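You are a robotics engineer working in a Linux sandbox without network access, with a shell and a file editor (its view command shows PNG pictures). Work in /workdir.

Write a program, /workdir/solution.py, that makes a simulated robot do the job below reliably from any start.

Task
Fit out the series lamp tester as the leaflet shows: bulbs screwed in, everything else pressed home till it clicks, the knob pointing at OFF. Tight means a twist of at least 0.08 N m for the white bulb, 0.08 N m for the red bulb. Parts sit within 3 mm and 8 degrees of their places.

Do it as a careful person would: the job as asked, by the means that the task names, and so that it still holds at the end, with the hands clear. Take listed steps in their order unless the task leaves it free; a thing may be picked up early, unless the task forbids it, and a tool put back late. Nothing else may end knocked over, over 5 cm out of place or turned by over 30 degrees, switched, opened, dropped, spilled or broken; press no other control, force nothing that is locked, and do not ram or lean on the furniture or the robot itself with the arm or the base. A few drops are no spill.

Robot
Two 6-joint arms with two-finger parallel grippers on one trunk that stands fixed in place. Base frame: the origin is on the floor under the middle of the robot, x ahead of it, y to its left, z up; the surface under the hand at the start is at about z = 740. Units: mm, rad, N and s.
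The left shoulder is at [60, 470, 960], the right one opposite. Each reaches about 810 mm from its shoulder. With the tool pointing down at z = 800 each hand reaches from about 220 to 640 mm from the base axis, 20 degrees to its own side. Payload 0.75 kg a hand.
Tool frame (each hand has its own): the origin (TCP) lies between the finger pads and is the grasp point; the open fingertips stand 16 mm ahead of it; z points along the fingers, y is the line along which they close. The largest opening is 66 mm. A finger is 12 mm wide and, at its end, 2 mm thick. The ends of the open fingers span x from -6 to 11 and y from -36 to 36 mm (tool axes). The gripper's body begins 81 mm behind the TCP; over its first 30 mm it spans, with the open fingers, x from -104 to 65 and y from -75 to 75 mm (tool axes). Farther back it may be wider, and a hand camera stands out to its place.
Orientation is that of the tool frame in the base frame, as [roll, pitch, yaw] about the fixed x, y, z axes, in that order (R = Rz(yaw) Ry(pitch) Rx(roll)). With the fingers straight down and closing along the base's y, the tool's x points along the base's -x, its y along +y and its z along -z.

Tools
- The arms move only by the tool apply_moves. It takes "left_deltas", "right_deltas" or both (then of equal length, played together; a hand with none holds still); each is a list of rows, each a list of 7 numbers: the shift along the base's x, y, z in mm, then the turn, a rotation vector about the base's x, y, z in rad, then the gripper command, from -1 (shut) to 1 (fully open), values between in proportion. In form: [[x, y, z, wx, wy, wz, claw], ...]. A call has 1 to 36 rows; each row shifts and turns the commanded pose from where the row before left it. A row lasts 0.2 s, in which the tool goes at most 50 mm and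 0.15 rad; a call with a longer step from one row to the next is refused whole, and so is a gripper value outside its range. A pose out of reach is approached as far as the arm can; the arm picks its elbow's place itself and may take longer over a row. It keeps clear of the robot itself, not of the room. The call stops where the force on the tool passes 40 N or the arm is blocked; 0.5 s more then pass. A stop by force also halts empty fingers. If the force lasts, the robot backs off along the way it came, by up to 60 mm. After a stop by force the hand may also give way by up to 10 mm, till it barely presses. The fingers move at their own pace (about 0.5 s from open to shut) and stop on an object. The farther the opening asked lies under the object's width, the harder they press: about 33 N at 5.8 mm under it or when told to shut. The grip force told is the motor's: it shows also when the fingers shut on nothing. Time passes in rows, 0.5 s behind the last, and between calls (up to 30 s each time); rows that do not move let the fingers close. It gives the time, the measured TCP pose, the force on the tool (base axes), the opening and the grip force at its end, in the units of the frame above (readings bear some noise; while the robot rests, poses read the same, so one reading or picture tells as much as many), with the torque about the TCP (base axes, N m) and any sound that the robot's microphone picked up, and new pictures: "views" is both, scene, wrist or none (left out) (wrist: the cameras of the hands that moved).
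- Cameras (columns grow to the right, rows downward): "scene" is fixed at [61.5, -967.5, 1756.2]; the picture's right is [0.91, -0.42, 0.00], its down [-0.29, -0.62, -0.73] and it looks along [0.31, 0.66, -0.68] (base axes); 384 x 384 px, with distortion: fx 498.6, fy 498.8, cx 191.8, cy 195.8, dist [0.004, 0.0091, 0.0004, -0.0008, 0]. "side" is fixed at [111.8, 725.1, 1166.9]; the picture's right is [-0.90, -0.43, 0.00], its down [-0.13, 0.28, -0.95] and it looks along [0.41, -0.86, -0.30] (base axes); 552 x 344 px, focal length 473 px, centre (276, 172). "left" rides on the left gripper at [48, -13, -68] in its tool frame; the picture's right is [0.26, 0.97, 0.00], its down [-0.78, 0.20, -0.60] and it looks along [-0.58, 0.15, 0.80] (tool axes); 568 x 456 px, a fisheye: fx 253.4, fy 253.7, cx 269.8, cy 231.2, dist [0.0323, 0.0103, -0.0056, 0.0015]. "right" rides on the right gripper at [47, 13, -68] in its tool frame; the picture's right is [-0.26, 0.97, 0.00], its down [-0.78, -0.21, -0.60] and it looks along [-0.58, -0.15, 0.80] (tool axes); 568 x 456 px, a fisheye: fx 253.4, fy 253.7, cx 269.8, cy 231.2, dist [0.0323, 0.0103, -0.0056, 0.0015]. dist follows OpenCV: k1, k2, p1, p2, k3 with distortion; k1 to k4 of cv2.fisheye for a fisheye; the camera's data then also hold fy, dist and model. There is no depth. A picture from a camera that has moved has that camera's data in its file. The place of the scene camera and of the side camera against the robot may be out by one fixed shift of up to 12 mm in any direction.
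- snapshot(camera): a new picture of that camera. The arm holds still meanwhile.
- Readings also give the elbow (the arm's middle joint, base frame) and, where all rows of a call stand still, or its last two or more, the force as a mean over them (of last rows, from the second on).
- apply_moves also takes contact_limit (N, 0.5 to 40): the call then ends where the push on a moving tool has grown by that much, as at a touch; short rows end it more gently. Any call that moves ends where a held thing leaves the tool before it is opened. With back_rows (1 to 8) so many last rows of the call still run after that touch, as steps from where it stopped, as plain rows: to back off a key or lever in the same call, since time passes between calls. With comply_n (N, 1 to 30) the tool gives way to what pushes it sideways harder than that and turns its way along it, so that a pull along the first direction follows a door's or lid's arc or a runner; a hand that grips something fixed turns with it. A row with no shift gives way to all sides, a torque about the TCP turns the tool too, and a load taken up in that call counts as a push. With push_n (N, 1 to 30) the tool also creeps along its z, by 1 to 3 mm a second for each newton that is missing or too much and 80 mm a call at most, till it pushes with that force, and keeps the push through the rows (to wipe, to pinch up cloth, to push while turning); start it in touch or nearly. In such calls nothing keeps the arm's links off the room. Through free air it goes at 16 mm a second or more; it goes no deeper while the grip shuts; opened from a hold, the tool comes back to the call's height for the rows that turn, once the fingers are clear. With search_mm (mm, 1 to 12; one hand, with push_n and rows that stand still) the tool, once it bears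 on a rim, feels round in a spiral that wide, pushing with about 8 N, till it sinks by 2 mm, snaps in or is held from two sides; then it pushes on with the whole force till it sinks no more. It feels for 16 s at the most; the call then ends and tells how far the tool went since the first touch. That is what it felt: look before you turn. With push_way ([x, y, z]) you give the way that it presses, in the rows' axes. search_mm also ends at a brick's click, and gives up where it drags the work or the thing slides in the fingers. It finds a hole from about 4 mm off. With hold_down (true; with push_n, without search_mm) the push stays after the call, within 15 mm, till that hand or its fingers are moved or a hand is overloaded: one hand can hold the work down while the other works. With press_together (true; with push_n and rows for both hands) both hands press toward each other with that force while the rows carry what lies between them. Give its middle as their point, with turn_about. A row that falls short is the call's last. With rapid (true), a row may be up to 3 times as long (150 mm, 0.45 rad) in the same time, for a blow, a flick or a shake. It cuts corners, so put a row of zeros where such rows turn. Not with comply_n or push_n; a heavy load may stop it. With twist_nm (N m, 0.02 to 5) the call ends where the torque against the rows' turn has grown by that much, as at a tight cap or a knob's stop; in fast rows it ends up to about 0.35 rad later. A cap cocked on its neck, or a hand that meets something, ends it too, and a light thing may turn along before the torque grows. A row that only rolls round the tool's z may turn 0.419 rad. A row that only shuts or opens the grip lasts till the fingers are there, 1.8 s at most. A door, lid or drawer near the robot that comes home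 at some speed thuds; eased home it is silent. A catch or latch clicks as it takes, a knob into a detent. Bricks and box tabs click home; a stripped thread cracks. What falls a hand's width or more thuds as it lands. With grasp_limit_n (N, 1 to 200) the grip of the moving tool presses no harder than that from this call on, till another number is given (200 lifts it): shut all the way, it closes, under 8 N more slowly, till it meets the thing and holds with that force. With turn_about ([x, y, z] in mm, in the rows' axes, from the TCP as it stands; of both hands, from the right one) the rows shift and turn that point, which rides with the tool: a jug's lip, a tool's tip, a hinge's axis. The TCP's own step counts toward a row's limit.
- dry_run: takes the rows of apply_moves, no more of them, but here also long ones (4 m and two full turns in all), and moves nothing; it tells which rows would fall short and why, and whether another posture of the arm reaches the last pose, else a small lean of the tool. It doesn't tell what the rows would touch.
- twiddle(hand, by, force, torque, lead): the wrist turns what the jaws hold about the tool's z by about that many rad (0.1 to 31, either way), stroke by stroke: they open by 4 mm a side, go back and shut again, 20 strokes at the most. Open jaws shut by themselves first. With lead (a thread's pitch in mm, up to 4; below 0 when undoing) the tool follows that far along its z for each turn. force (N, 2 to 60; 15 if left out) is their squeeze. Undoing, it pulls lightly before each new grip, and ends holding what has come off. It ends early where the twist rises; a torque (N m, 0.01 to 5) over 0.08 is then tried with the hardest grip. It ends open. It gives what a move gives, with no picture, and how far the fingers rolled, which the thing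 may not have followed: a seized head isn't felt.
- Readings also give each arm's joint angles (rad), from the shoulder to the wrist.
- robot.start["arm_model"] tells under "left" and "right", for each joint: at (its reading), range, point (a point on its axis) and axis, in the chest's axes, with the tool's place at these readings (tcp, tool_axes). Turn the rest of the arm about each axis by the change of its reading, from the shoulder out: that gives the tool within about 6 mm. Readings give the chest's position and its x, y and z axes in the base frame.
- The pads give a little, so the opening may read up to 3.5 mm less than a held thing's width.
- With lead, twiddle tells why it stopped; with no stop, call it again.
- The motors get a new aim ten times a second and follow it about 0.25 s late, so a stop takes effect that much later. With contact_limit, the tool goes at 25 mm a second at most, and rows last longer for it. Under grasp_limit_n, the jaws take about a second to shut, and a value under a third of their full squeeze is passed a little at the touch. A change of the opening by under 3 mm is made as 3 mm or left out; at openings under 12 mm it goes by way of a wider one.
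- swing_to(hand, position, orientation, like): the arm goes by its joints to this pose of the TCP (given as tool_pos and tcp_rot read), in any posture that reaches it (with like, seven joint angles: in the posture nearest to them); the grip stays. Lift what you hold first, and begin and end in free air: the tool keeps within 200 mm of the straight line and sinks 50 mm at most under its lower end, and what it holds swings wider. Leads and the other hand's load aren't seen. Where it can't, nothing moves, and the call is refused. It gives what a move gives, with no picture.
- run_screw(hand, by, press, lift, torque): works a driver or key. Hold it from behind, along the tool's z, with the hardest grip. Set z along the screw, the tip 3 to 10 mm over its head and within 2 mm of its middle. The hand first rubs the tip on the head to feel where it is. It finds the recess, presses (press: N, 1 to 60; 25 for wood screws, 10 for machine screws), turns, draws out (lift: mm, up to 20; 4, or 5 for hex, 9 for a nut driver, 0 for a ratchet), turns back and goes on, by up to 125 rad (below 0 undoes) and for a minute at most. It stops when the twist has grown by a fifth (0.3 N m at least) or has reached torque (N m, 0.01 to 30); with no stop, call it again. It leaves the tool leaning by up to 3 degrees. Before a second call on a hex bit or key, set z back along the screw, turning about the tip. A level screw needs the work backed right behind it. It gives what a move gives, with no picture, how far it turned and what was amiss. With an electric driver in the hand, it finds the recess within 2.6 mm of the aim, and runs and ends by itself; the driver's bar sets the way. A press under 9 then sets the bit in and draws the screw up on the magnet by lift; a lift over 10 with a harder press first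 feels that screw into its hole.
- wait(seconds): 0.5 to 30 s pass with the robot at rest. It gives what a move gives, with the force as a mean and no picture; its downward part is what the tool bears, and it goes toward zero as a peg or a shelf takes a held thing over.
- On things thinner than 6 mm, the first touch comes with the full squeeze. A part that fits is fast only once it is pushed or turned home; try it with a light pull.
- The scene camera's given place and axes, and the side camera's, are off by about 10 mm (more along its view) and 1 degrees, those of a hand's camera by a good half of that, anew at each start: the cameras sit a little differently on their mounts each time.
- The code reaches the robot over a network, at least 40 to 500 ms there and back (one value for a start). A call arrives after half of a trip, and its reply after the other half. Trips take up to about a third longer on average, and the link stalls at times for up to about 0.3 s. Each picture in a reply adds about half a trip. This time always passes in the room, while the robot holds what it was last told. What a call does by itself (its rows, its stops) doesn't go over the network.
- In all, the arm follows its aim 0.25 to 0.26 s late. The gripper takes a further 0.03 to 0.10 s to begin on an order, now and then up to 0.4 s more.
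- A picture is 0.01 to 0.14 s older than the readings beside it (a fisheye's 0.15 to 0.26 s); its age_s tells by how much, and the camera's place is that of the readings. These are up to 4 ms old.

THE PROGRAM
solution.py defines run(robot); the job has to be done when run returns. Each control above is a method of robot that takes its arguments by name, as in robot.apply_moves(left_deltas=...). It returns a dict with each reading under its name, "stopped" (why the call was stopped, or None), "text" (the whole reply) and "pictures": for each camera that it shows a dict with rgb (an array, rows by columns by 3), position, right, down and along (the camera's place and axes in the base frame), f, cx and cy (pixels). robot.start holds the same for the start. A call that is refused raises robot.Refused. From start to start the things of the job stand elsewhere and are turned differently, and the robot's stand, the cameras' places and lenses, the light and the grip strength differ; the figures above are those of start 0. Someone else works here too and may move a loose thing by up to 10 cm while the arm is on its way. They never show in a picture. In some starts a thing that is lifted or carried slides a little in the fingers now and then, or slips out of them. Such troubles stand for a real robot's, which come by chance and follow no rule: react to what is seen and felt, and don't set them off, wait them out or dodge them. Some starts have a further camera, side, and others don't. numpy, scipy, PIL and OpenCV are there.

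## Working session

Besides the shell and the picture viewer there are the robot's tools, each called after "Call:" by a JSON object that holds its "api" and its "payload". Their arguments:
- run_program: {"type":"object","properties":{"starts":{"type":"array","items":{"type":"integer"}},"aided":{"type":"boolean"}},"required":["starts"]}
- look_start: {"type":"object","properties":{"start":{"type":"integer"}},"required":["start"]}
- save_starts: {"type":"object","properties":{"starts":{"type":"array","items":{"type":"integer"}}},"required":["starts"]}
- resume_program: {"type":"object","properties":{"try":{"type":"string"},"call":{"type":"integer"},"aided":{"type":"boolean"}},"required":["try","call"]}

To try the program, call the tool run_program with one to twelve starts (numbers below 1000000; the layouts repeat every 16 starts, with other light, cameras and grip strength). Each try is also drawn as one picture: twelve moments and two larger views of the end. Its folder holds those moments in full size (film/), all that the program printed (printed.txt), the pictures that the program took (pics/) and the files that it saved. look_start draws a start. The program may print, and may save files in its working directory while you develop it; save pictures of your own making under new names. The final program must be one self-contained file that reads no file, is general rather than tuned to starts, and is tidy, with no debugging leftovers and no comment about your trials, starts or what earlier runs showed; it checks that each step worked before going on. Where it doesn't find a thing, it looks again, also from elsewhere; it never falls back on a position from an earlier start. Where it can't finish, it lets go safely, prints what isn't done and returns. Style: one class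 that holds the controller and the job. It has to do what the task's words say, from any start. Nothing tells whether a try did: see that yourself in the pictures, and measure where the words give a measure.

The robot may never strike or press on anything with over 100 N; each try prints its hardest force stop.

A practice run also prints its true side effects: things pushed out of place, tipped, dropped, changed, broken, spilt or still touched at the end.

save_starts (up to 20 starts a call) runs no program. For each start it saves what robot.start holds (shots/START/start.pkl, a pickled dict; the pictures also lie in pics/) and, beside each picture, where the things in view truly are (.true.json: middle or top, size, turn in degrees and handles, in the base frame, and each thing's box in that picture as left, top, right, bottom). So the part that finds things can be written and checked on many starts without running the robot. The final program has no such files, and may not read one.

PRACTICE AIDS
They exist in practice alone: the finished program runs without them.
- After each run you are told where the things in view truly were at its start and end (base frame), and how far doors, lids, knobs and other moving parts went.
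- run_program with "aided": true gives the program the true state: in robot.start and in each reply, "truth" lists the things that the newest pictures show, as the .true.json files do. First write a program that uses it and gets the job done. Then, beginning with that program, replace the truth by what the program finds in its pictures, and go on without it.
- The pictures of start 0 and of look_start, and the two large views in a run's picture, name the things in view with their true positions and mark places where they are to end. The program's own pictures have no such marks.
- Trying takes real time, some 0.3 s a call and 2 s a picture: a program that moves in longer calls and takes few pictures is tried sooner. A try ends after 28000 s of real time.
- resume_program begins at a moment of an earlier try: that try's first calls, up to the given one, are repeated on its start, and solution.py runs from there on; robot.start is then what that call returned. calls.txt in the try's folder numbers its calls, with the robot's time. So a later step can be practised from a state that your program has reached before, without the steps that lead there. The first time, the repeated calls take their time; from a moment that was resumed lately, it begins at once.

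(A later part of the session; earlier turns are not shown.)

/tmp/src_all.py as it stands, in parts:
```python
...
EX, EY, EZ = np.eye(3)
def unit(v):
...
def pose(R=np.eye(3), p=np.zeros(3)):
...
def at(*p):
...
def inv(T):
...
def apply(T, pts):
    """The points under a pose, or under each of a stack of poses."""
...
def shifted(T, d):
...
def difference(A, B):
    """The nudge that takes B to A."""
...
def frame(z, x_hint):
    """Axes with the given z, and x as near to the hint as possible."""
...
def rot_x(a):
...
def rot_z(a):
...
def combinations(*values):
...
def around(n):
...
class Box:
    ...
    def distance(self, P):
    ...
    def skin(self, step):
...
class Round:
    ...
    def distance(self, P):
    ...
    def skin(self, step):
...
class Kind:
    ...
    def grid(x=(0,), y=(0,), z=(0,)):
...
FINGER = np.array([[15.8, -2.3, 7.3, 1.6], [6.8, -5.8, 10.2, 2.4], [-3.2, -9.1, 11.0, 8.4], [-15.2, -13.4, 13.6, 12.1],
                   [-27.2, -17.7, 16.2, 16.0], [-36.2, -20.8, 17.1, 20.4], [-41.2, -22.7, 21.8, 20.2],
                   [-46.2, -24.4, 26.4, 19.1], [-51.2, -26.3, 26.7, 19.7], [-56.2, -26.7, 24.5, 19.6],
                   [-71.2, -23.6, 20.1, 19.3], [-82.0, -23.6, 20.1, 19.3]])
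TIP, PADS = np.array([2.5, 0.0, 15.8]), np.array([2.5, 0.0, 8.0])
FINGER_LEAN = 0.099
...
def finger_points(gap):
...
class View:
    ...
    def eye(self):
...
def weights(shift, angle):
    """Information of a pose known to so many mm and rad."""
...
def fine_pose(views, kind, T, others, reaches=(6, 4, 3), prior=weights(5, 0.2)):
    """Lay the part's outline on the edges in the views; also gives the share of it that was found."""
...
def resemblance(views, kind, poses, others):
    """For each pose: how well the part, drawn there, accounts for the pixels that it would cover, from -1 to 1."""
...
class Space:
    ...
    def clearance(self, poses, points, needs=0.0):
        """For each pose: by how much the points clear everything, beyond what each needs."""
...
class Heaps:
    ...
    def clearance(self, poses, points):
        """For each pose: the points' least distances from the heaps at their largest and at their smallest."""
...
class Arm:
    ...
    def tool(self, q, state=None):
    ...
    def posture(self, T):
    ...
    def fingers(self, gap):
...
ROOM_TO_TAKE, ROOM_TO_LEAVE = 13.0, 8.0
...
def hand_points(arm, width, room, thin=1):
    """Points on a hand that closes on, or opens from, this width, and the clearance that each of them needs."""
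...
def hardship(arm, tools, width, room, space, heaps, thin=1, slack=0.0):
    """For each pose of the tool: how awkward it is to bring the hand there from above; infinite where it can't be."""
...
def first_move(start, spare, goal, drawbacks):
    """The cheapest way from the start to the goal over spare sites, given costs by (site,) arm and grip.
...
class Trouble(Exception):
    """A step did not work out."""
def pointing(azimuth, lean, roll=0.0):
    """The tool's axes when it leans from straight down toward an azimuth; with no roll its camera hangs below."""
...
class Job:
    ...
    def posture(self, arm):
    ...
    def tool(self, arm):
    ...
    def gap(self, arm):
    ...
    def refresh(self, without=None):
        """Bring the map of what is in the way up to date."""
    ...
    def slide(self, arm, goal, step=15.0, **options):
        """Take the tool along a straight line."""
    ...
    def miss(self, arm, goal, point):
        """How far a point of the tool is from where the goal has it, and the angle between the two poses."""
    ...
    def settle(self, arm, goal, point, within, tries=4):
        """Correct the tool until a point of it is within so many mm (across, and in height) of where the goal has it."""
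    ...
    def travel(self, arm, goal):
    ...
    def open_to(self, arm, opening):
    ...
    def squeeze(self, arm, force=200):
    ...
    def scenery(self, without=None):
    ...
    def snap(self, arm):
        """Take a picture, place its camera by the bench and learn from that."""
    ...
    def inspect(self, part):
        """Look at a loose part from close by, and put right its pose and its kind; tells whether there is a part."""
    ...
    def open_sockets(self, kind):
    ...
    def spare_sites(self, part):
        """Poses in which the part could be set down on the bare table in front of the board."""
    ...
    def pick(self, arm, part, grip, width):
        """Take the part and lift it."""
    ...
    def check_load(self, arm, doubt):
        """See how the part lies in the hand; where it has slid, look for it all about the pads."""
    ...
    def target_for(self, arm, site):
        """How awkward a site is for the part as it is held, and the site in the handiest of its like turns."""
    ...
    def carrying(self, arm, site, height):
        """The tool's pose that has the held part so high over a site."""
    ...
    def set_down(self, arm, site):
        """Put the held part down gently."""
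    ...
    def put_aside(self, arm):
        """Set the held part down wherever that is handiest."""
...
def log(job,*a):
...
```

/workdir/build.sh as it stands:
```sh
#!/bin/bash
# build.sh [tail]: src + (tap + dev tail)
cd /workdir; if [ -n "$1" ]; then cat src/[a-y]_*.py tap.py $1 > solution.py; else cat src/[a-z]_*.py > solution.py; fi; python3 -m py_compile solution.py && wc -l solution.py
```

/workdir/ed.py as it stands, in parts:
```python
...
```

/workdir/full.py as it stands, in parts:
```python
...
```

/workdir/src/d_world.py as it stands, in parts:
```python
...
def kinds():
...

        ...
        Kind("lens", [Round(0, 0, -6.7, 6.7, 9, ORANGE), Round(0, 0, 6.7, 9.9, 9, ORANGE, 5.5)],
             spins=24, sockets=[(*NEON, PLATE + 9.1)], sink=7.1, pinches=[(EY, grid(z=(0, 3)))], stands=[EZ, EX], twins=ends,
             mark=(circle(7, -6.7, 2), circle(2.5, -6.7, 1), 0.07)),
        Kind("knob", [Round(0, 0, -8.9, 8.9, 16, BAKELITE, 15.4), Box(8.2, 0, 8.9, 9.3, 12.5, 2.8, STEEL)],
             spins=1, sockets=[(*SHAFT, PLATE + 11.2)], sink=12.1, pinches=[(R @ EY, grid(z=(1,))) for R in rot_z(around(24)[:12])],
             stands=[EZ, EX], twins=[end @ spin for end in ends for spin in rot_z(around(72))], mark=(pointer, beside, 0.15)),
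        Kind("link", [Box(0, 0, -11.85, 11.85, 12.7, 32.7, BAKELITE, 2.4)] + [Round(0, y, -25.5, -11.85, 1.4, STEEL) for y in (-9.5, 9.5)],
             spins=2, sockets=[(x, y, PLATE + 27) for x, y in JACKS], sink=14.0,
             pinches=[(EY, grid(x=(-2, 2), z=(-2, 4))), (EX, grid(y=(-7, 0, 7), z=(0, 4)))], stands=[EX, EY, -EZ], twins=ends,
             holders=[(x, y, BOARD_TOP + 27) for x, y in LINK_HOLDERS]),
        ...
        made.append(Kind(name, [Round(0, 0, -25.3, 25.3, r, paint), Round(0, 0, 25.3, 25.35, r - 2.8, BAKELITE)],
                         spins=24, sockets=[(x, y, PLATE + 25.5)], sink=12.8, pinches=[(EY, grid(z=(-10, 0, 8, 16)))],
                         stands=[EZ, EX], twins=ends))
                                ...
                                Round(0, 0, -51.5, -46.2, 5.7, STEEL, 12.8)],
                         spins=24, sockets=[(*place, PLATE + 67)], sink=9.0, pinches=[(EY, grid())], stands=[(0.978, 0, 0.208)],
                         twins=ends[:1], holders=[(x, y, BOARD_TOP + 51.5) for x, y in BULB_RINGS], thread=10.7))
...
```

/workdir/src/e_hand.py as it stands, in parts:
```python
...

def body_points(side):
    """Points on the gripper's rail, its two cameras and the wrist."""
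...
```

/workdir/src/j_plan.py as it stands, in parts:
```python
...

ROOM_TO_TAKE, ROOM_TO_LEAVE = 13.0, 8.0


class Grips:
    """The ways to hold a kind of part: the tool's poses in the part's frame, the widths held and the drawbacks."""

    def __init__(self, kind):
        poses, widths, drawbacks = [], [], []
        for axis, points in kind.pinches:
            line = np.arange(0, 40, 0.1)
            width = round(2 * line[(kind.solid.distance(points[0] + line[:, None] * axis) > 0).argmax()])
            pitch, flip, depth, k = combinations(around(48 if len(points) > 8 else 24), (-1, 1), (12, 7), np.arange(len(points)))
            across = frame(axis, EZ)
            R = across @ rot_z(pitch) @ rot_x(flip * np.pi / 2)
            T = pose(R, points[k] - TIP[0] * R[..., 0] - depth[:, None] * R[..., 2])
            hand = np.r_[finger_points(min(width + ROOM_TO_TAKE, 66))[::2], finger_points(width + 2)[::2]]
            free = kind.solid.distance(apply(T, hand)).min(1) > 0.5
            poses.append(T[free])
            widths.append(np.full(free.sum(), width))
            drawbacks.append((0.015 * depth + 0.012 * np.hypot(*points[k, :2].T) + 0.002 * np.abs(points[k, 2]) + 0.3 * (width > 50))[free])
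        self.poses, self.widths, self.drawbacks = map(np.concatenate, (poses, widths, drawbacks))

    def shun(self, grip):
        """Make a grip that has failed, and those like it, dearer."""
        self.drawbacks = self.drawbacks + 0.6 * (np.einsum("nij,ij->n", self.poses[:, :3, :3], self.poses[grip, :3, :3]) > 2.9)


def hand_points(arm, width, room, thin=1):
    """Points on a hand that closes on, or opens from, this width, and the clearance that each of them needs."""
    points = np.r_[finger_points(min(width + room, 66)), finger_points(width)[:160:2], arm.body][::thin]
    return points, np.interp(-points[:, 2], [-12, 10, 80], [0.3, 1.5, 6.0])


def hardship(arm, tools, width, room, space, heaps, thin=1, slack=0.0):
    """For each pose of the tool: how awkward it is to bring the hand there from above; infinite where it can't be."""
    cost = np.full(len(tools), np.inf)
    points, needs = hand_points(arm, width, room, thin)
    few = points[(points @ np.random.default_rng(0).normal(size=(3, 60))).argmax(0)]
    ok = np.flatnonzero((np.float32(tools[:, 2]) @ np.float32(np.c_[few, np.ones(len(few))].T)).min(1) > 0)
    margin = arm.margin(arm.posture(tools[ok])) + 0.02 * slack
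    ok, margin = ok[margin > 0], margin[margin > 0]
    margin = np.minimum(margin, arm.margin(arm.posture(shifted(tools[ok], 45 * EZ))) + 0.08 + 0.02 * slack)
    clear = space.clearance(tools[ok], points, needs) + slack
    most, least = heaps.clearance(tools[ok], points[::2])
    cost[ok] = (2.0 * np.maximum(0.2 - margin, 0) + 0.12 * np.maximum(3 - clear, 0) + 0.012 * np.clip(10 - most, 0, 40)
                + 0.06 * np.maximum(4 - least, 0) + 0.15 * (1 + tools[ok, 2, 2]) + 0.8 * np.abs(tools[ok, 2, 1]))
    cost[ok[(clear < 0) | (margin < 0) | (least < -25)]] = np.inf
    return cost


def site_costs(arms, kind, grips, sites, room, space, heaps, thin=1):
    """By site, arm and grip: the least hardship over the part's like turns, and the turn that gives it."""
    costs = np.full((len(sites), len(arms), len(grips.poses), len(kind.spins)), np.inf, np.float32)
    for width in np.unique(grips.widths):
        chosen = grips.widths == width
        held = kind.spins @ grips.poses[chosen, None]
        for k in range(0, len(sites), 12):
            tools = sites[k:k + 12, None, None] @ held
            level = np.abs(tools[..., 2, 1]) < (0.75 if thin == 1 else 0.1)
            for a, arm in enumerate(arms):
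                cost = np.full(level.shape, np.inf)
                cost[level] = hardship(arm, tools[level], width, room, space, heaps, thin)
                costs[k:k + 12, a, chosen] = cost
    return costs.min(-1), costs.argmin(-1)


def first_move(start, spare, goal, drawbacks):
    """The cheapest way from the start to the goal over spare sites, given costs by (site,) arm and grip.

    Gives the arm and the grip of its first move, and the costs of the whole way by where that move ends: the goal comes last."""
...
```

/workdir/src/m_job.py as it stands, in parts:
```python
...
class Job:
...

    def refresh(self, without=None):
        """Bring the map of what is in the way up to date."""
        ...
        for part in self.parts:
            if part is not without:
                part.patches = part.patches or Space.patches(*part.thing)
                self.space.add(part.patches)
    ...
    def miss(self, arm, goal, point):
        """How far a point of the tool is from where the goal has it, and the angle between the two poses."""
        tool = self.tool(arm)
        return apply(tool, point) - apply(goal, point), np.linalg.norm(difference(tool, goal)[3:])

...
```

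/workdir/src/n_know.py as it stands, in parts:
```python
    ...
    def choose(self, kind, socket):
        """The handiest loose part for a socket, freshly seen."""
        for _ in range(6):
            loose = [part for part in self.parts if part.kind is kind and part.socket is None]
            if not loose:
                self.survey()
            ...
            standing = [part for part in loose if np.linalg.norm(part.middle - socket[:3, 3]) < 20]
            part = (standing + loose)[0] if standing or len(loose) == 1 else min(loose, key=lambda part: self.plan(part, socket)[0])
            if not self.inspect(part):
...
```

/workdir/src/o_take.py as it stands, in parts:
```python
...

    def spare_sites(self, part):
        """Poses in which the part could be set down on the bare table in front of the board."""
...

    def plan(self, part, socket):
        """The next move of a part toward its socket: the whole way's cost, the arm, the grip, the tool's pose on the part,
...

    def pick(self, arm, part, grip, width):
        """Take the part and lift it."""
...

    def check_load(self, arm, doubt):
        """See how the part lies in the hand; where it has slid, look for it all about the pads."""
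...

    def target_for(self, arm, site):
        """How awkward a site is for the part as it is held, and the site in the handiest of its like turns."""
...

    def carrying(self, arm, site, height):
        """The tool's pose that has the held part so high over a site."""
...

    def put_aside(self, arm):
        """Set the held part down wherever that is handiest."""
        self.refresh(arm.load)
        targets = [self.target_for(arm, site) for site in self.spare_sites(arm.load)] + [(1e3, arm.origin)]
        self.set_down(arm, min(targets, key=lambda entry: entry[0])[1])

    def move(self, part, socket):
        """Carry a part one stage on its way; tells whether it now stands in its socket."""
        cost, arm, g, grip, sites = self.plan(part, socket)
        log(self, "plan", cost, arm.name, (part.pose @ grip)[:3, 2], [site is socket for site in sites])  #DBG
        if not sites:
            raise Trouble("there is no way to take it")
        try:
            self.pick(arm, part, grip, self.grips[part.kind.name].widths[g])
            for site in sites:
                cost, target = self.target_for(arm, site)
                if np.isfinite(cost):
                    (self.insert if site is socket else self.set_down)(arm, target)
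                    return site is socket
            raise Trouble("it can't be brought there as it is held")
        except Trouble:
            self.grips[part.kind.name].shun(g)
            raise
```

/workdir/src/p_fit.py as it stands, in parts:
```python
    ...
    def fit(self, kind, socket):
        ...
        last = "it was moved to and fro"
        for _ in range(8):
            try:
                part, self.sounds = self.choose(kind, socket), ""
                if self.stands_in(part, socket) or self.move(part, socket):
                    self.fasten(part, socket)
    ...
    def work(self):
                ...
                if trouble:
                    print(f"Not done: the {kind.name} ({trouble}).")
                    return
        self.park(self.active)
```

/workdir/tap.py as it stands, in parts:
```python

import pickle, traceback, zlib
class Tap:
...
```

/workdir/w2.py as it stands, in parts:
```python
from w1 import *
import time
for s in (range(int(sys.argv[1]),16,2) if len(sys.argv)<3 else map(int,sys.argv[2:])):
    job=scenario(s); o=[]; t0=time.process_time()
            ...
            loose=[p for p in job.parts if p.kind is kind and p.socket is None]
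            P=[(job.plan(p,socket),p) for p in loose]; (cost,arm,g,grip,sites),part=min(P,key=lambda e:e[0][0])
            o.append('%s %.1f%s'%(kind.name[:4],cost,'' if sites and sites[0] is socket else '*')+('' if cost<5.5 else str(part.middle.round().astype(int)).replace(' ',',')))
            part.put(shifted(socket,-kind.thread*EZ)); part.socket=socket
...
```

View /workdir/v/a.png

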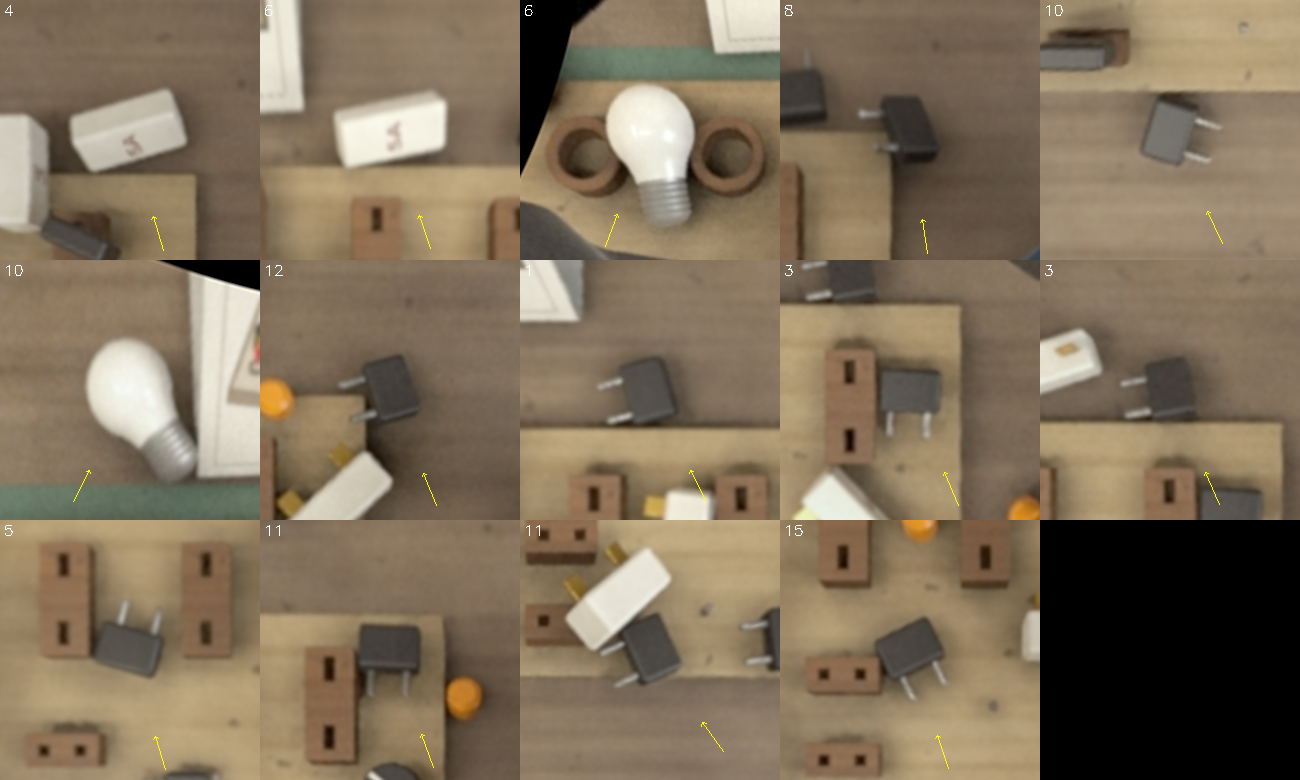

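```bash
cd /workdir; python3 - <<'E'
from ed import *
sub('d','''pinches=[(EY, grid(x=(-2, 2), z=(-2, 4))), (EX, grid(y=(-7, 0, 7), z=(0, 4)))], stands''','''pinches=[(EY, grid(x=(-2, 2), z=(-2, 4))), (EX, grid(y=(-7, 0, 7), z=(0, 4))), (EZ, grid(x=(-2, 2), y=(-2, 0, 2)))],
             stands''')
sub('d','''sink=9.0, pinches=[(EY, grid())], stands''','''sink=9.0, pinches=[(R @ EY, grid()) for R in rot_x([0, 0.35, 0.7])],
                         stands''')
sub('d','''pinches=[(EY, grid(z=(0, 3)))], stands=[EZ, EX], twins=ends,''','''pinches=[(EY, grid(z=(0, 3))), (EZ, grid(z=(1.6,)))],
             stands=[EZ, EX], twins=ends,''')
sub('d','''sink=12.1, pinches=[(R @ EY, grid(z=(1,))) for R in rot_z(around(24)[:12])],''','''sink=12.1,
             pinches=[(R @ EY, grid(z=(1,))) for R in rot_z(around(24)[:12])] + [(EZ, grid())],''')
sub('d','''pinches=[(EY, grid(z=(-10, 0, 8, 16)))],''','''pinches=[(EY, grid(z=(-10, 0, 8, 16))), (EZ, grid())],''')
between('j','class Grips:','def hand_points(','''class Grips:
    """The ways to hold a kind of part: the tool's poses in the part's frame, the widths held and the drawbacks.

    The jaws may come askew to flat or straight sides, which turn to them as they shut: `skews` are such poses of the tool."""

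    def __init__(self, kind):
        poses, widths, drawbacks = [], [], []
        for axis, points in kind.pinches:
            line = np.arange(0, 40, 0.1)
            width = round(2 * line[(kind.solid.distance(points[0] + line[:, None] * axis) > 0).argmax()])
            pitch, flip, depth, k = combinations(around(48 if len(points) > 8 else 24), (-1, 1), (12, 7), np.arange(len(points)))
            R = frame(axis, EZ) @ rot_z(pitch) @ rot_x(flip * np.pi / 2)
            T = pose(R, points[k] - TIP[0] * R[..., 0] - depth[:, None] * R[..., 2])
            gaps = np.min([kind.solid.distance(apply(T, finger_points(min(width + room, 66)))).min(1) for room in (2, ROOM_TO_TAKE)], 0)
            drawback = 0.015 * depth + 0.012 * np.hypot(*points[k, :2].T) + 0.002 * np.abs(points[k, 2]) + 0.3 * (width > 50) + 0.3 * abs(axis[2])
            poses.append(T[gaps > 0.9])
            widths.append(np.full(len(poses[-1]), width))
            drawbacks.append(drawback[gaps > 0.9])
        self.poses, self.widths, self.drawbacks = map(np.concatenate, (poses, widths, drawbacks))
        tilt, yaw = combinations((0, -0.25, 0.25), (0, -0.33, 0.33)) if not kind.thread else np.zeros((2, 1))
        self.skews, self.skew_costs = at(*PADS) @ pose(rot_x(tilt) @ rot_z(yaw)) @ at(*-PADS), 2 * np.hypot(1.3 * tilt, yaw)

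    def shun(self, grip):
        """Make a grip that has failed, and those like it, dearer."""
        self.drawbacks = self.drawbacks + 0.6 * (np.einsum("nij,ij->n", self.poses[:, :3, :3], self.poses[grip, :3, :3]) > 2.9)


''')
between('j','def hardship(','def first_move(','''def hardship(arm, tools, width, room, space, heaps, thin=1, slack=0.0):
    """For each pose of the tool: how awkward it is to bring the hand there from above; infinite where it can't be.

    With slack, the fingers may graze things by so many mm, at a price."""
    cost = np.full(len(tools), np.inf)
    points, needs = hand_points(arm, width, room, thin)
    few = points[(points @ np.random.default_rng(0).normal(size=(3, 60))).argmax(0)]
    ok = np.flatnonzero((np.float32(tools[:, 2]) @ np.float32(np.c_[few, np.ones(len(few))].T)).min(1) > -slack)
    margin = arm.margin(arm.posture(tools[ok])) + 0.02 * slack
    ok, margin = ok[margin > 0], margin[margin > 0]
    margin = np.minimum(margin, arm.margin(arm.posture(shifted(tools[ok], 45 * EZ))) + 0.08 + 0.02 * slack)
    clear = space.clearance(tools[ok], points, needs)
    most, least = heaps.clearance(tools[ok], points[::2])
    cost[ok] = (2.0 * np.maximum(0.2 + 0.02 * slack - margin, 0) + 0.12 * np.maximum(3 - clear, 0) + 0.6 * np.maximum(-clear, 0)
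                + 0.012 * np.clip(10 - most, 0, 40) + 0.06 * np.maximum(4 - least, 0) + 0.15 * (1 + tools[ok, 2, 2]) + 0.8 * np.abs(tools[ok, 2, 1]))
    cost[ok[(clear < -slack) | (margin < 0) | (least < -25)]] = np.inf
    return cost


def site_costs(arms, kind, grips, sites, room, space, heaps, thin=1, slack=0.0, skew=np.eye(4)):
    """By site, arm and grip: the least hardship over the part's like turns, and the turn that gives it."""
    costs = np.full((len(sites), len(arms), len(grips.poses), len(kind.spins)), np.inf, np.float32)
    for width in np.unique(grips.widths):
        chosen = grips.widths == width
        held = kind.spins @ (grips.poses[chosen, None] @ skew)
        for k in range(0, len(sites), 12):
            tools = sites[k:k + 12, None, None] @ held
            level = np.abs(tools[..., 2, 1]) < (0.75 if thin == 1 else 0.1)
            for a, arm in enumerate(arms):
                cost = np.full(level.shape, np.inf)
                cost[level] = hardship(arm, tools[level], width, room, space, heaps, thin, slack)
                costs[k:k + 12, a, chosen] = cost
    return costs.min(-1), costs.argmin(-1)


''')
between('j','def first_move(',None,'''def first_move(start, spare, goal, drawbacks, aside=False):
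    """The cheapest way from the start to the goal over spare sites (at least one, if `aside`), given costs by (site,) arm and grip.

    Gives the arm and the grip of its first move, and the costs of the whole way by where that move ends: the goal comes last."""
    ends, values = np.r_[spare, goal[None]], np.r_[np.full(len(spare), 30.0), 0]
    for _ in range(3):
        onward = (ends + values[:, None, None]).min(0) + drawbacks + 1.0
        values[:-1] = np.minimum((spare + onward).min((1, 2)), 30)
    values[-1] = np.inf if aside else 0
    totals = ends + values[:, None, None] + start + drawbacks + 1.0
    _, arm, grip = np.unravel_index(totals.argmin(), totals.shape)
    return arm, grip, totals[:, arm, grip]


class Plan(NamedTuple):
    """The next move of a part: the cost of its whole way, the grip's number, the tool's pose in the part's frame
    once the jaws are shut and its skew before, and the sites to which the part may go, the best first."""

    cost: float
    arm: Arm
    grip: int
    held: np.ndarray
    skew: np.ndarray
    sites: list
''')
sub('a','import time\n','from typing import NamedTuple\n')
sub('tap.py','import pickle, traceback, zlib','import pickle, traceback, zlib, time')
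between('o','    def plan(','    def pick(','''    def start_costs(self, part, askew):
        """By skew, arm and grip: the hardship of taking a part where it lies, and the like turn of it that goes with that."""
        grips = self.grips[part.kind.name]
        found = [site_costs(self.arms, part.kind, grips, part.pose[None], ROOM_TO_TAKE, self.space, self.heaps, slack=1.5, skew=skew)
                 for skew in grips.skews[:None if askew else 1]]
        costs, turns = (np.concatenate(values) for values in zip(*found))
        return costs + grips.skew_costs[:len(costs), None, None], turns

    def plan(self, part, socket, aside=False):
        """The next move of a part toward its socket."""
        kind, grips = part.kind, self.grips[part.kind.name]
        self.refresh(part)
        (goal,), _ = site_costs(self.arms, kind, grips, shifted(socket, kind.sink / 4 * EZ)[None], ROOM_TO_LEAVE, self.space, self.heaps, slack=0.5)
        for askew in (False, True):
            starts, turns = self.start_costs(part, askew)
            sites = self.spare_sites(part)[:None if askew else 0]
            spare, _ = site_costs(self.arms, kind, grips, sites, ROOM_TO_TAKE, self.space, self.heaps, 3)
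            a, g, costs = first_move(starts.min(0), spare, goal, grips.drawbacks, aside)
            if costs.min() < 2.3:
                break
        k = starts[:, a, g].argmin()
        return Plan(costs.min(), self.arms[a], g, kind.spins[turns[k, a, g]] @ grips.poses[g], grips.skews[k],
                    [[*sites, socket][i] for i in np.argsort(costs)[:6] if np.isfinite(costs[i])])

    def blocker(self, part):
        """The loose part, if there is one, without which another would be far easier to take."""
        def ease(*without):
            self.refresh(part, *without)
            return (self.start_costs(part, True)[0] + self.grips[part.kind.name].drawbacks).min()

        near = [other for other in self.parts if other is not part and other.socket is None and np.linalg.norm(other.middle - part.middle) < 110]
        costs = [ease() - 1.5] + [ease(other) for other in near]
        return [None, *near][np.argmin(costs)]

''')
sub('m','''    def refresh(self, without=None):''','''    def refresh(self, *without):''')
sub('m','''            if part is not without:
                part.patches''','''            if part not in without:
                part.patches''')
sub('n','self.plan(part, socket)[0])','self.plan(part, socket).cost)')
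sub('w2.py','''(cost,arm,g,grip,sites),part=min(P,key=lambda e:e[0][0])''','''(cost,arm,g,grip,skew,sites),part=min(P,key=lambda e:e[0][0]); b=job.blocker(part) if cost>3.5 else None''')
sub('w2.py',"""o.append('%s %.1f%s'%(kind.name[:4],cost,""","""o.append('%s%s %.1f%s'%('[%s]'%b.kind.name if b else '',kind.name[:2]+'~'*int(skew[1,1]<0.99),cost,""")
E
(python3 w2.py 0 > /tmp/o0 2>&1 & python3 w2.py 1 > /tmp/o1 2>&1; wait; cat /tmp/o0 /tmp/o1)
```

```text
0 le 1.3 kn 1.2 li 1.1 li 1.4 li 1.8 fu 1.2 fu 2.2 gr 1.2 bl 1.3 ye 1.4 re 2.5* wh 1.3 12s
2 le 3.8* kn 1.5 li 1.4 li 1.5 li 1.5 fu 1.9 fu~ 2.6 gr 1.4 bl 1.3 ye 1.4 re 2.1 wh 2.4 17s
4 le 1.3 kn 1.4 li 1.3 li 1.4 li 2.8 fu 3.4* fu~ 4.7* gr 1.3 bl 1.4 ye 1.4 re 1.6 wh 1.6 20s
6 le 1.3 kn 1.2 li 1.4 li 1.6 li 1.7 fu~ 3.8* fu inf*[,140,-233,,,15] gr 1.5 bl 1.2 ye 1.4 re 1.2 wh 2.5 14s
8 le 1.2 kn 1.6 li 1.6 li 1.9 li~ 3.5* fu 3.2* fu 2.7 gr 1.2 bl 1.4 ye 1.4 re 2.8* wh 1.4 20s
10 le 1.2 kn 1.2 li 1.1 li 1.1 li 2.8* fu 3.0* fu 3.1* gr 1.4 bl 1.3 ye 1.3 re 1.2 wh 2.9 22s
12 le 2.5* kn 31.2*[,-25,-305,,,17] li 2.7* li 2.8* li~ 3.8* fu 3.1* fu 3.3* gr 1.3 bl 1.2 ye 1.3 re 1.2 wh 1.1 33s
14 le 2.4* kn 2.7* li 2.5* li 2.5* li 2.5* fu~ 2.6 fu 2.0 gr 1.3 bl 1.2 ye 1.3 re 1.3 wh 1.3 30s
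1 le 1.4 kn 1.2 li 1.5 li 1.5 li 3.8* fu 2.0 fu 2.1 gr 1.3 bl 1.5 ye 1.3 re 2.5* wh 1.9 16s
3 le 2.9* kn 1.2 li 1.7 li 2.9* li~ 4.2* fu 3.0* fu 4.3* gr 1.3 bl 1.2 ye 1.4 re 2.2 wh 1.1 29s
5 le 1.2 kn 1.6 li 1.4 li 2.3 li 2.8* fu 1.6 fu 1.6 gr 1.4 bl 1.5 ye 1.3 re 1.5 wh 1.1 10s
7 le 1.5 kn 1.2 li 1.3 li 1.5 li 1.7 fu 3.0* fu 2.2 gr 1.5 bl 1.3 ye 1.4 re 1.2 wh 1.1 9s
9 le 1.3 kn 1.2 li 1.3 li 1.5 li 2.2 fu 3.6* fu 1.8 gr 1.2 bl 1.5 ye 1.2 re 1.2 wh 1.4 10s
11 le 2.9* kn 31.2*[,,23,-333,,,18] li 2.5* li 3.0* li~ 4.0* fu 2.8* fu~ 3.1 gr 1.3 bl 1.3 ye 1.3 re 3.1* wh 1.2 32s
13 le 1.4 kn 1.4 li 1.7 li 1.7 li 1.7 fu 3.1* fu 2.9* gr 1.2 bl 1.3 ye 1.4 re 1.8 wh 1.1 15s
15 le 1.2 kn 1.2 li 1.5 li~ 2.7 li~ 2.9 fu 1.8 fu~ 3.8* gr 1.2 bl 1.2 ye 1.4 re 1.5 wh 1.1 24s
```

```bash
cd /workdir; python3 - <<'E'
from ed import *
sub('j','''            gaps = np.min([kind.solid.distance(apply(T, finger_points(min(width + room, 66)))).min(1) for room in (2, ROOM_TO_TAKE)], 0)
''','''            shut, wide = (kind.solid.distance(apply(T, finger_points(min(width + room, 66)))).min(1) for room in (2, ROOM_TO_TAKE))
            free = (shut > 0.5) & (wide > 1.3)
''')
sub('j','''            poses.append(T[gaps > 0.9])
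            widths.append(np.full(len(poses[-1]), width))
            drawbacks.append(drawback[gaps > 0.9])''','''            poses.append(T[free])
            widths.append(np.full(free.sum(), width))
            drawbacks.append(drawback[free])''')
between('j','def first_move(','class Plan','''def first_move(start, spare, goal, drawbacks, aside=False):
    """The cheapest way from the start to the goal over spare sites (at least one, if `aside`), given costs by (site,) arm and grip.

    Gives the arm and the grip of its first move, and the costs of the whole way by where that move ends:
    at a spare site, at the goal or, failing those, with the part put down anyhow."""
    ends, values = np.r_[spare, goal[None], np.zeros_like(goal)[None]], np.r_[np.full(len(spare), ANYHOW), 0, ANYHOW]
    for _ in range(3):
        onward = (ends + values[:, None, None]).min(0) + drawbacks + 1.0
        values[:-2] = np.minimum((spare + onward).min((1, 2)), ANYHOW)
    values[-2] = np.inf if aside else 0
    totals = ends + values[:, None, None] + start + drawbacks + 1.0
    _, arm, grip = np.unravel_index(totals.argmin(), totals.shape)
    return arm, grip, totals[:, arm, grip]


''')
sub('j','''ROOM_TO_TAKE, ROOM_TO_LEAVE = 13.0, 8.0
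''','''ROOM_TO_TAKE, ROOM_TO_LEAVE = 13.0, 8.0
ANYHOW = 6.0
''')
sub('o','''[[*sites, socket][i] for i in np.argsort(costs)[:6] if np.isfinite(costs[i])])''','''[[*sites, socket][i] for i in np.argsort(costs[:-1])[:6] if costs[i] < costs[-1]])''')
between('o','    def spare_sites(','    def start_costs(','''    def spare_spots(self, part):
        """Places on the bare table in front of the board with room for a part."""
        others = np.array([other.middle for other in self.parts if other is not part] + [1e3 * EZ])
        for side in (-220, -75, 75, 220):
            x, y = combinations(np.arange(-230, -160, 10), side + np.arange(-70, 71, 10))
            spots = np.c_[x, y, 0 * x]
            room = np.minimum(np.linalg.norm(spots[:, None] - others, axis=-1).min(1) - 25, self.heaps.clearance(pose(p=spots), np.zeros((1, 3)))[0])
            best = (np.minimum(room, 90) - 0.25 * np.hypot(x + 190, (y - side) / 2)).argmax()
            if room[best] > part.kind.size + 10:
                yield spots[best]

    def spare_sites(self, part):
        """Poses in which a part could rest at those places."""
        kind = part.kind
        sites = [pose(rot_z(around(1 if len(kind.spins) > 2 and T[2, 2] > 0.9 else 12)), spot) @ T
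                 for spot in self.spare_spots(part) for T in kind.stands]
        return np.concatenate(sites + [np.zeros((0, 4, 4))])

''')
between('o','    def pick(','    def check_load(','''    def pick(self, part, plan):
        """Take the part and lift it."""
        arm, grip, width = plan.arm, plan.held @ plan.skew, self.grips[part.kind.name].widths[plan.grip]
        tool = part.pose @ grip
        up = way_up(tool)
        arm.opening = min(width + ROOM_TO_TAKE, 66)
        self.refresh()
        self.travel(arm, arm.posture(shifted(tool, 45 * up)))
        view = self.snap(arm)
        T, found = fine_pose([view], part.kind, part.pose, self.scenery(part), prior=weights(0.7, 0.02))
        like = resemblance([view], part.kind, T[None], self.scenery(part))[0]
        log(self, "before the grip", difference(T, part.pose), found, like, view.found)  #DBG
        if found < 0.08 or like < 0:
            raise Trouble("it is no longer where it was")
        self.refresh(part)
        tool = T @ grip
        self.slide(arm, shifted(tool, 20 * up), still=2)
        self.settle(arm, shifted(tool, 20 * up), TIP, (1.5, 4), 2)
        self.slide(arm, tool, 7, still=2)
        self.settle(arm, tool, TIP, (1.5, 1.5))
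        log(self, "at the grip", *self.miss(arm, tool, TIP))  #DBG
        if np.linalg.norm(self.miss(arm, tool, TIP)[0]) > 6:
            raise Trouble("the fingers did not get round it")
        self.squeeze(arm)
        log(self, "gap", self.gap(arm), width)  #DBG
        if not -6 < self.gap(arm) - width < 3:
            self.open_to(arm, max(width, self.gap(arm)) + ROOM_TO_TAKE)
            raise Trouble("the fingers did not close on it")
        arm.load, arm.hold, arm.width, arm.origin = part, inv(self.tool(arm)) @ tool @ inv(plan.held), width, T
        self.slide(arm, shifted(self.tool(arm), 45 * up), 12, still=3)
        self.check_load(arm, 2.5)

''')
sub('o','''        tool = self.tool(arm)
        self.slide(arm, shifted(tool, 45 * unit(EZ - tool[:3, 1] * tool[2, 1])), 12)''','''        tool = self.tool(arm)
        self.slide(arm, shifted(tool, 45 * way_up(tool)), 12)''')
sub('j','''def hand_points(''','''def way_up(tool):
    """The steepest way for the open hand to leave what lies between its fingers."""
    return unit(EZ - tool[:3, 1] * tool[2, 1])


def hand_points(''')
between('o','    def target_for(','    def carrying(','''    def target_for(self, arm, site, height=0.0):
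        """How awkward it is to bring the part, as it is held, to so high over a site, and the site in the handiest of its like turns."""
        spins = arm.load.kind.spins
        cost = hardship(arm, shifted(site, height * EZ) @ spins @ inv(arm.hold), arm.width, ROOM_TO_LEAVE, self.space, self.heaps, slack=2.0)
        return cost.min(), site @ spins[cost.argmin()]

''')
between('o','    def put_aside(',None,'''    def put_aside(self, arm):
        """Set the held part down wherever that is handiest, and as low as the grip allows; it may tip over from there."""
        part = arm.load
        self.refresh(part)
        R = pointing(*combinations(around(12), np.radians(np.arange(0, 65, 8)), (0, np.pi))) @ arm.hold[:3, :3]
        heights = np.concatenate([lift - (R[:, 2] @ part.kind.skin.T).min(1) for lift in (0, 4)])
        sites = np.concatenate([pose(np.r_[R, R], spot + heights[:, None] * EZ) for spot in self.spare_spots(part)] + [arm.origin[None]])
        cost = hardship(arm, sites @ inv(arm.hold), arm.width, ROOM_TO_LEAVE, self.space, self.heaps, 2, 1.0) + 0.15 * sites[:, 2, 3]
        cost[-1] = 100
        self.set_down(arm, sites[cost.argmin()])

    def move(self, part, plan, socket):
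        """Carry a part one stage on its way; tells whether it now stands in its socket."""
        arm = plan.arm
        log(self, "plan", part.kind.name, plan.cost, arm.name, (part.pose @ plan.held @ plan.skew)[:3, 2], "skew" * int(plan.skew[1, 1] < 0.99), [site is socket for site in plan.sites[:2]])  #DBG
        if not np.isfinite(plan.cost):
            raise Trouble("there is no way to take it")
        try:
            self.pick(part, plan)
            for site in plan.sites:
                cost, target = self.target_for(arm, site, (site is socket) * part.kind.sink / 2)
                if np.isfinite(cost):
                    (self.insert if site is socket else self.set_down)(arm, target)
                    return site is socket
            log(self, "TROUBLE: put down anyhow")  #DBG
            self.put_aside(arm)
            return False
        except Trouble:
            self.grips[part.kind.name].shun(plan.grip)
            raise

    def bring(self, part, socket):
        """Move a part toward its socket, or what hems it in out of the way; tells whether it now stands in its socket."""
        plan = self.plan(part, socket)
        other = self.blocker(part) if plan.cost > 3.5 else None
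        if other is None:
            return self.move(part, plan, socket)
        if self.inspect(other):
            self.move(other, self.plan(other, self.open_sockets(other.kind)[0], aside=True), None)
        return False
''')
sub('p','self.move(part, socket):','self.bring(part, socket):')
sub('o','''        near = [other for other in self.parts if other is not part and other.socket is None and np.linalg.norm(other.middle - part.middle) < 110]''','''        near = [other for other in self.parts if other is not part and other.socket is None and self.open_sockets(other.kind)
                and np.linalg.norm(other.middle - part.middle) < 110]''')
E
(python3 w2.py 0 2 4 6 12 > /tmp/o0 2>&1 & python3 w2.py 1 3 11 15 > /tmp/o1 2>&1; wait; cat /tmp/o0 /tmp/o1)
```

```text
2 le 3.8* kn 1.2 li 1.4 li 1.5 li 1.5 fu 1.9 fu~ 2.6 gr 1.4 bl 1.3 ye 1.4 re 2.1 wh 2.4 15s
4 le 1.3 kn 1.2 li 1.3 li 1.4 li 2.8 fu 3.4* fu~ 4.7* gr 1.3 bl 1.4 ye 1.4 re 1.6 wh 1.6 21s
6 le 1.3 kn 1.2 li 1.4 li 1.6 li 1.7 fu~ 3.8* fu 7.6*[,140,-233,,,15] gr 1.5 bl 1.2 ye 1.4 re 1.2 wh 2.5 15s
12 le 2.5* kn 1.2 li 2.7* li 2.8* li~ 3.8* fu 3.1* fu 3.3* gr 1.3 bl 1.2 ye 1.3 re 1.2 wh 1.1 33s
3 le 2.9* kn 1.2 li 1.7 li 2.9* li inf*[,142,-299,,,10] fu 3.0* fu 4.3* gr 1.3 bl 1.2 ye 1.4 re 2.2 wh 1.1 30s
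11 le 2.9* kn 1.3 li 2.5* li 3.0* li~ 4.0* fu 2.8* fu~ 3.1 gr 1.3 bl 1.3 ye 1.3 re 3.1* wh 1.2 31s
15 le 1.2 kn 1.2 li 1.5 li~ 2.7 li~ 2.9 fu 1.8 fu~ 3.8* gr 1.2 bl 1.2 ye 1.4 re 1.5 wh 1.1 25s
```

```bash
cd /workdir; python3 - <<'E'
from ed import *
sub('e','''def body_points(side):''','''def finger_distance(P, gap):
    """Roughly how far points in the tool's frame are from the fingers."""
    x, y, z = np.moveaxis(P, -1, 0)
    x0, x1, thick = (np.interp(-z, -FINGER[:, 0], column) for column in FINGER.T[1:])
    inside = np.abs(y) - gap / 2 - FINGER_LEAN * (TIP[2] - z)
    return np.max([x0 - x, x - x1, -inside, inside - thick, z - TIP[2]], 0)


def body_points(side):''')
sub('j','''            shut, wide = (kind.solid.distance(apply(T, finger_points(min(width + room, 66)))).min(1) for room in (2, ROOM_TO_TAKE))
            free = (shut > 0.5) & (wide > 1.3)
''','''            skin = apply(inv(T), kind.skin)
            play = np.min([finger_distance(skin, min(width + room, 66)) for room in (3, ROOM_TO_TAKE)], (0, 2))
            free = play > -1.5
''')
sub('j','''            drawback = 0.015 * depth + 0.012 * np.hypot(*points[k, :2].T) + 0.002 * np.abs(points[k, 2]) + 0.3 * (width > 50) + 0.3 * abs(axis[2])
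''','''            drawback = (0.015 * depth + 0.012 * np.hypot(*points[k, :2].T) + 0.002 * np.abs(points[k, 2])
                        + 0.3 * (width > 50) + 0.3 * abs(axis[2]) + 0.4 * np.maximum(1 - play, 0))
''')
E
python3 -c "
from w1 import *
for n,g in G.items(): print(n,len(g.poses),np.unique(g.widths,return_counts=True))"
(python3 w2.py 0 > /tmp/o0 2>&1 & python3 w2.py 1 > /tmp/o1 2>&1; wait; cat /tmp/o0 /tmp/o1)
```

```text
lens 288 (array([17, 18]), array([ 96, 192]))
knob 1248 (array([18, 31]), array([  96, 1152]))
link 1192 (array([13, 24, 33]), array([576, 232, 384]))
fuse 2268 (array([22, 56]), array([2076,  192]))
green capacitor 480 (array([35, 51]), array([384,  96]))
blue capacitor 480 (array([30, 51]), array([384,  96]))
yellow capacitor 480 (array([25, 51]), array([384,  96]))
red bulb 258 (array([45]), array([258]))
white bulb 258 (array([45]), array([258]))
0 le 1.3 kn 1.2 li 1.1 li 1.4 li 1.8 fu 1.2 fu 2.2 gr 1.2 bl 1.3 ye 1.4 re 2.5* wh 1.3 13s
2 le 3.8* kn 1.2 li 1.4 li 1.5 li 1.5 fu 1.9 fu~ 2.6 gr 1.4 bl 1.3 ye 1.4 re 2.1 wh 2.4 17s
4 le 1.3 kn 1.2 li 1.3 li 1.4 li 2.8 fu 3.4* fu~ 4.7* gr 1.3 bl 1.4 ye 1.4 re 1.6 wh 1.6 22s
6 le 1.3 kn 1.2 li 1.4 li 1.6 li 1.7 fu~ 3.8* fu 7.6*[,140,-233,,,15] gr 1.5 bl 1.2 ye 1.4 re 1.2 wh 2.5 16s
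8 le 1.2 kn 1.3 li 1.6 li 1.9 li~ 3.5* fu 3.2* fu 2.7 gr 1.2 bl 1.4 ye 1.4 re 2.8* wh 1.4 23s
10 le 1.2 kn 1.2 li 1.1 li 1.1 li 2.8* fu 3.0* fu 3.1* gr 1.4 bl 1.3 ye 1.3 re 1.2 wh 2.9 24s
12 le 2.5* kn 1.2 li 2.7* li 2.8* li~ 3.8* fu 3.1* fu 3.3* gr 1.3 bl 1.2 ye 1.3 re 1.2 wh 1.1 36s
14 le 2.4* kn 1.2 li 2.5* li 2.5* li 2.5* fu~ 2.6 fu 2.0 gr 1.3 bl 1.2 ye 1.3 re 1.3 wh 1.3 35s
1 le 1.4 kn 1.2 li 1.5 li 1.5 li 3.8* fu 2.0 fu 2.1 gr 1.3 bl 1.5 ye 1.3 re 2.5* wh 1.9 17s
3 le 2.9* kn 1.2 li 1.7 li 2.9* li 3.2* fu 3.0* fu 4.3* gr 1.3 bl 1.2 ye 1.4 re 2.2 wh 1.1 33s
5 le 1.2 kn 1.4 li 1.4 li 2.3 li 2.8* fu 1.6 fu 1.6 gr 1.4 bl 1.5 ye 1.3 re 1.5 wh 1.1 13s
7 le 1.5 kn 1.2 li 1.3 li 1.5 li 1.7 fu 3.0* fu 2.2 gr 1.5 bl 1.3 ye 1.4 re 1.2 wh 1.1 10s
9 le 1.3 kn 1.2 li 1.3 li 1.5 li 2.2 fu 3.6* fu 1.8 gr 1.2 bl 1.5 ye 1.2 re 1.2 wh 1.4 10s
11 le 2.9* kn 1.3 li 2.5* li 3.0* li~ 4.0* fu 2.8* fu~ 3.1 gr 1.3 bl 1.3 ye 1.3 re 3.1* wh 1.2 36s
13 le 1.4 kn 1.2 li 1.7 li 1.7 li 1.7 fu 3.1* fu 2.9* gr 1.2 bl 1.3 ye 1.4 re 1.8 wh 1.1 15s
15 le 1.2 kn 1.2 li 1.5 li~ 2.7 li~ 2.9 fu 1.8 fu~ 3.8* gr 1.2 bl 1.2 ye 1.4 re 1.5 wh 1.1 28s
```

```bash
cd /workdir; python3 - <<'E'
from ed import *
sub('p','''                    print(f"Not done: the {kind.name} ({trouble}).")
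                    return
''','''                    print(f"Not done: the {kind.name} ({trouble}).")
''')
sub('p','''        for _ in range(8):
            try:
                part, self''','''        for _ in range(6):
            try:
                part, self''')
E
./build.sh full.py; ls runs/023_start16
```

```text
2247 solution.py
calls.pkl
calls.txt
close.pkl
film
film.png
log.txt
pics
printed.txt
solution.py
state_74.pkl
truth.pkl
views.pkl
```

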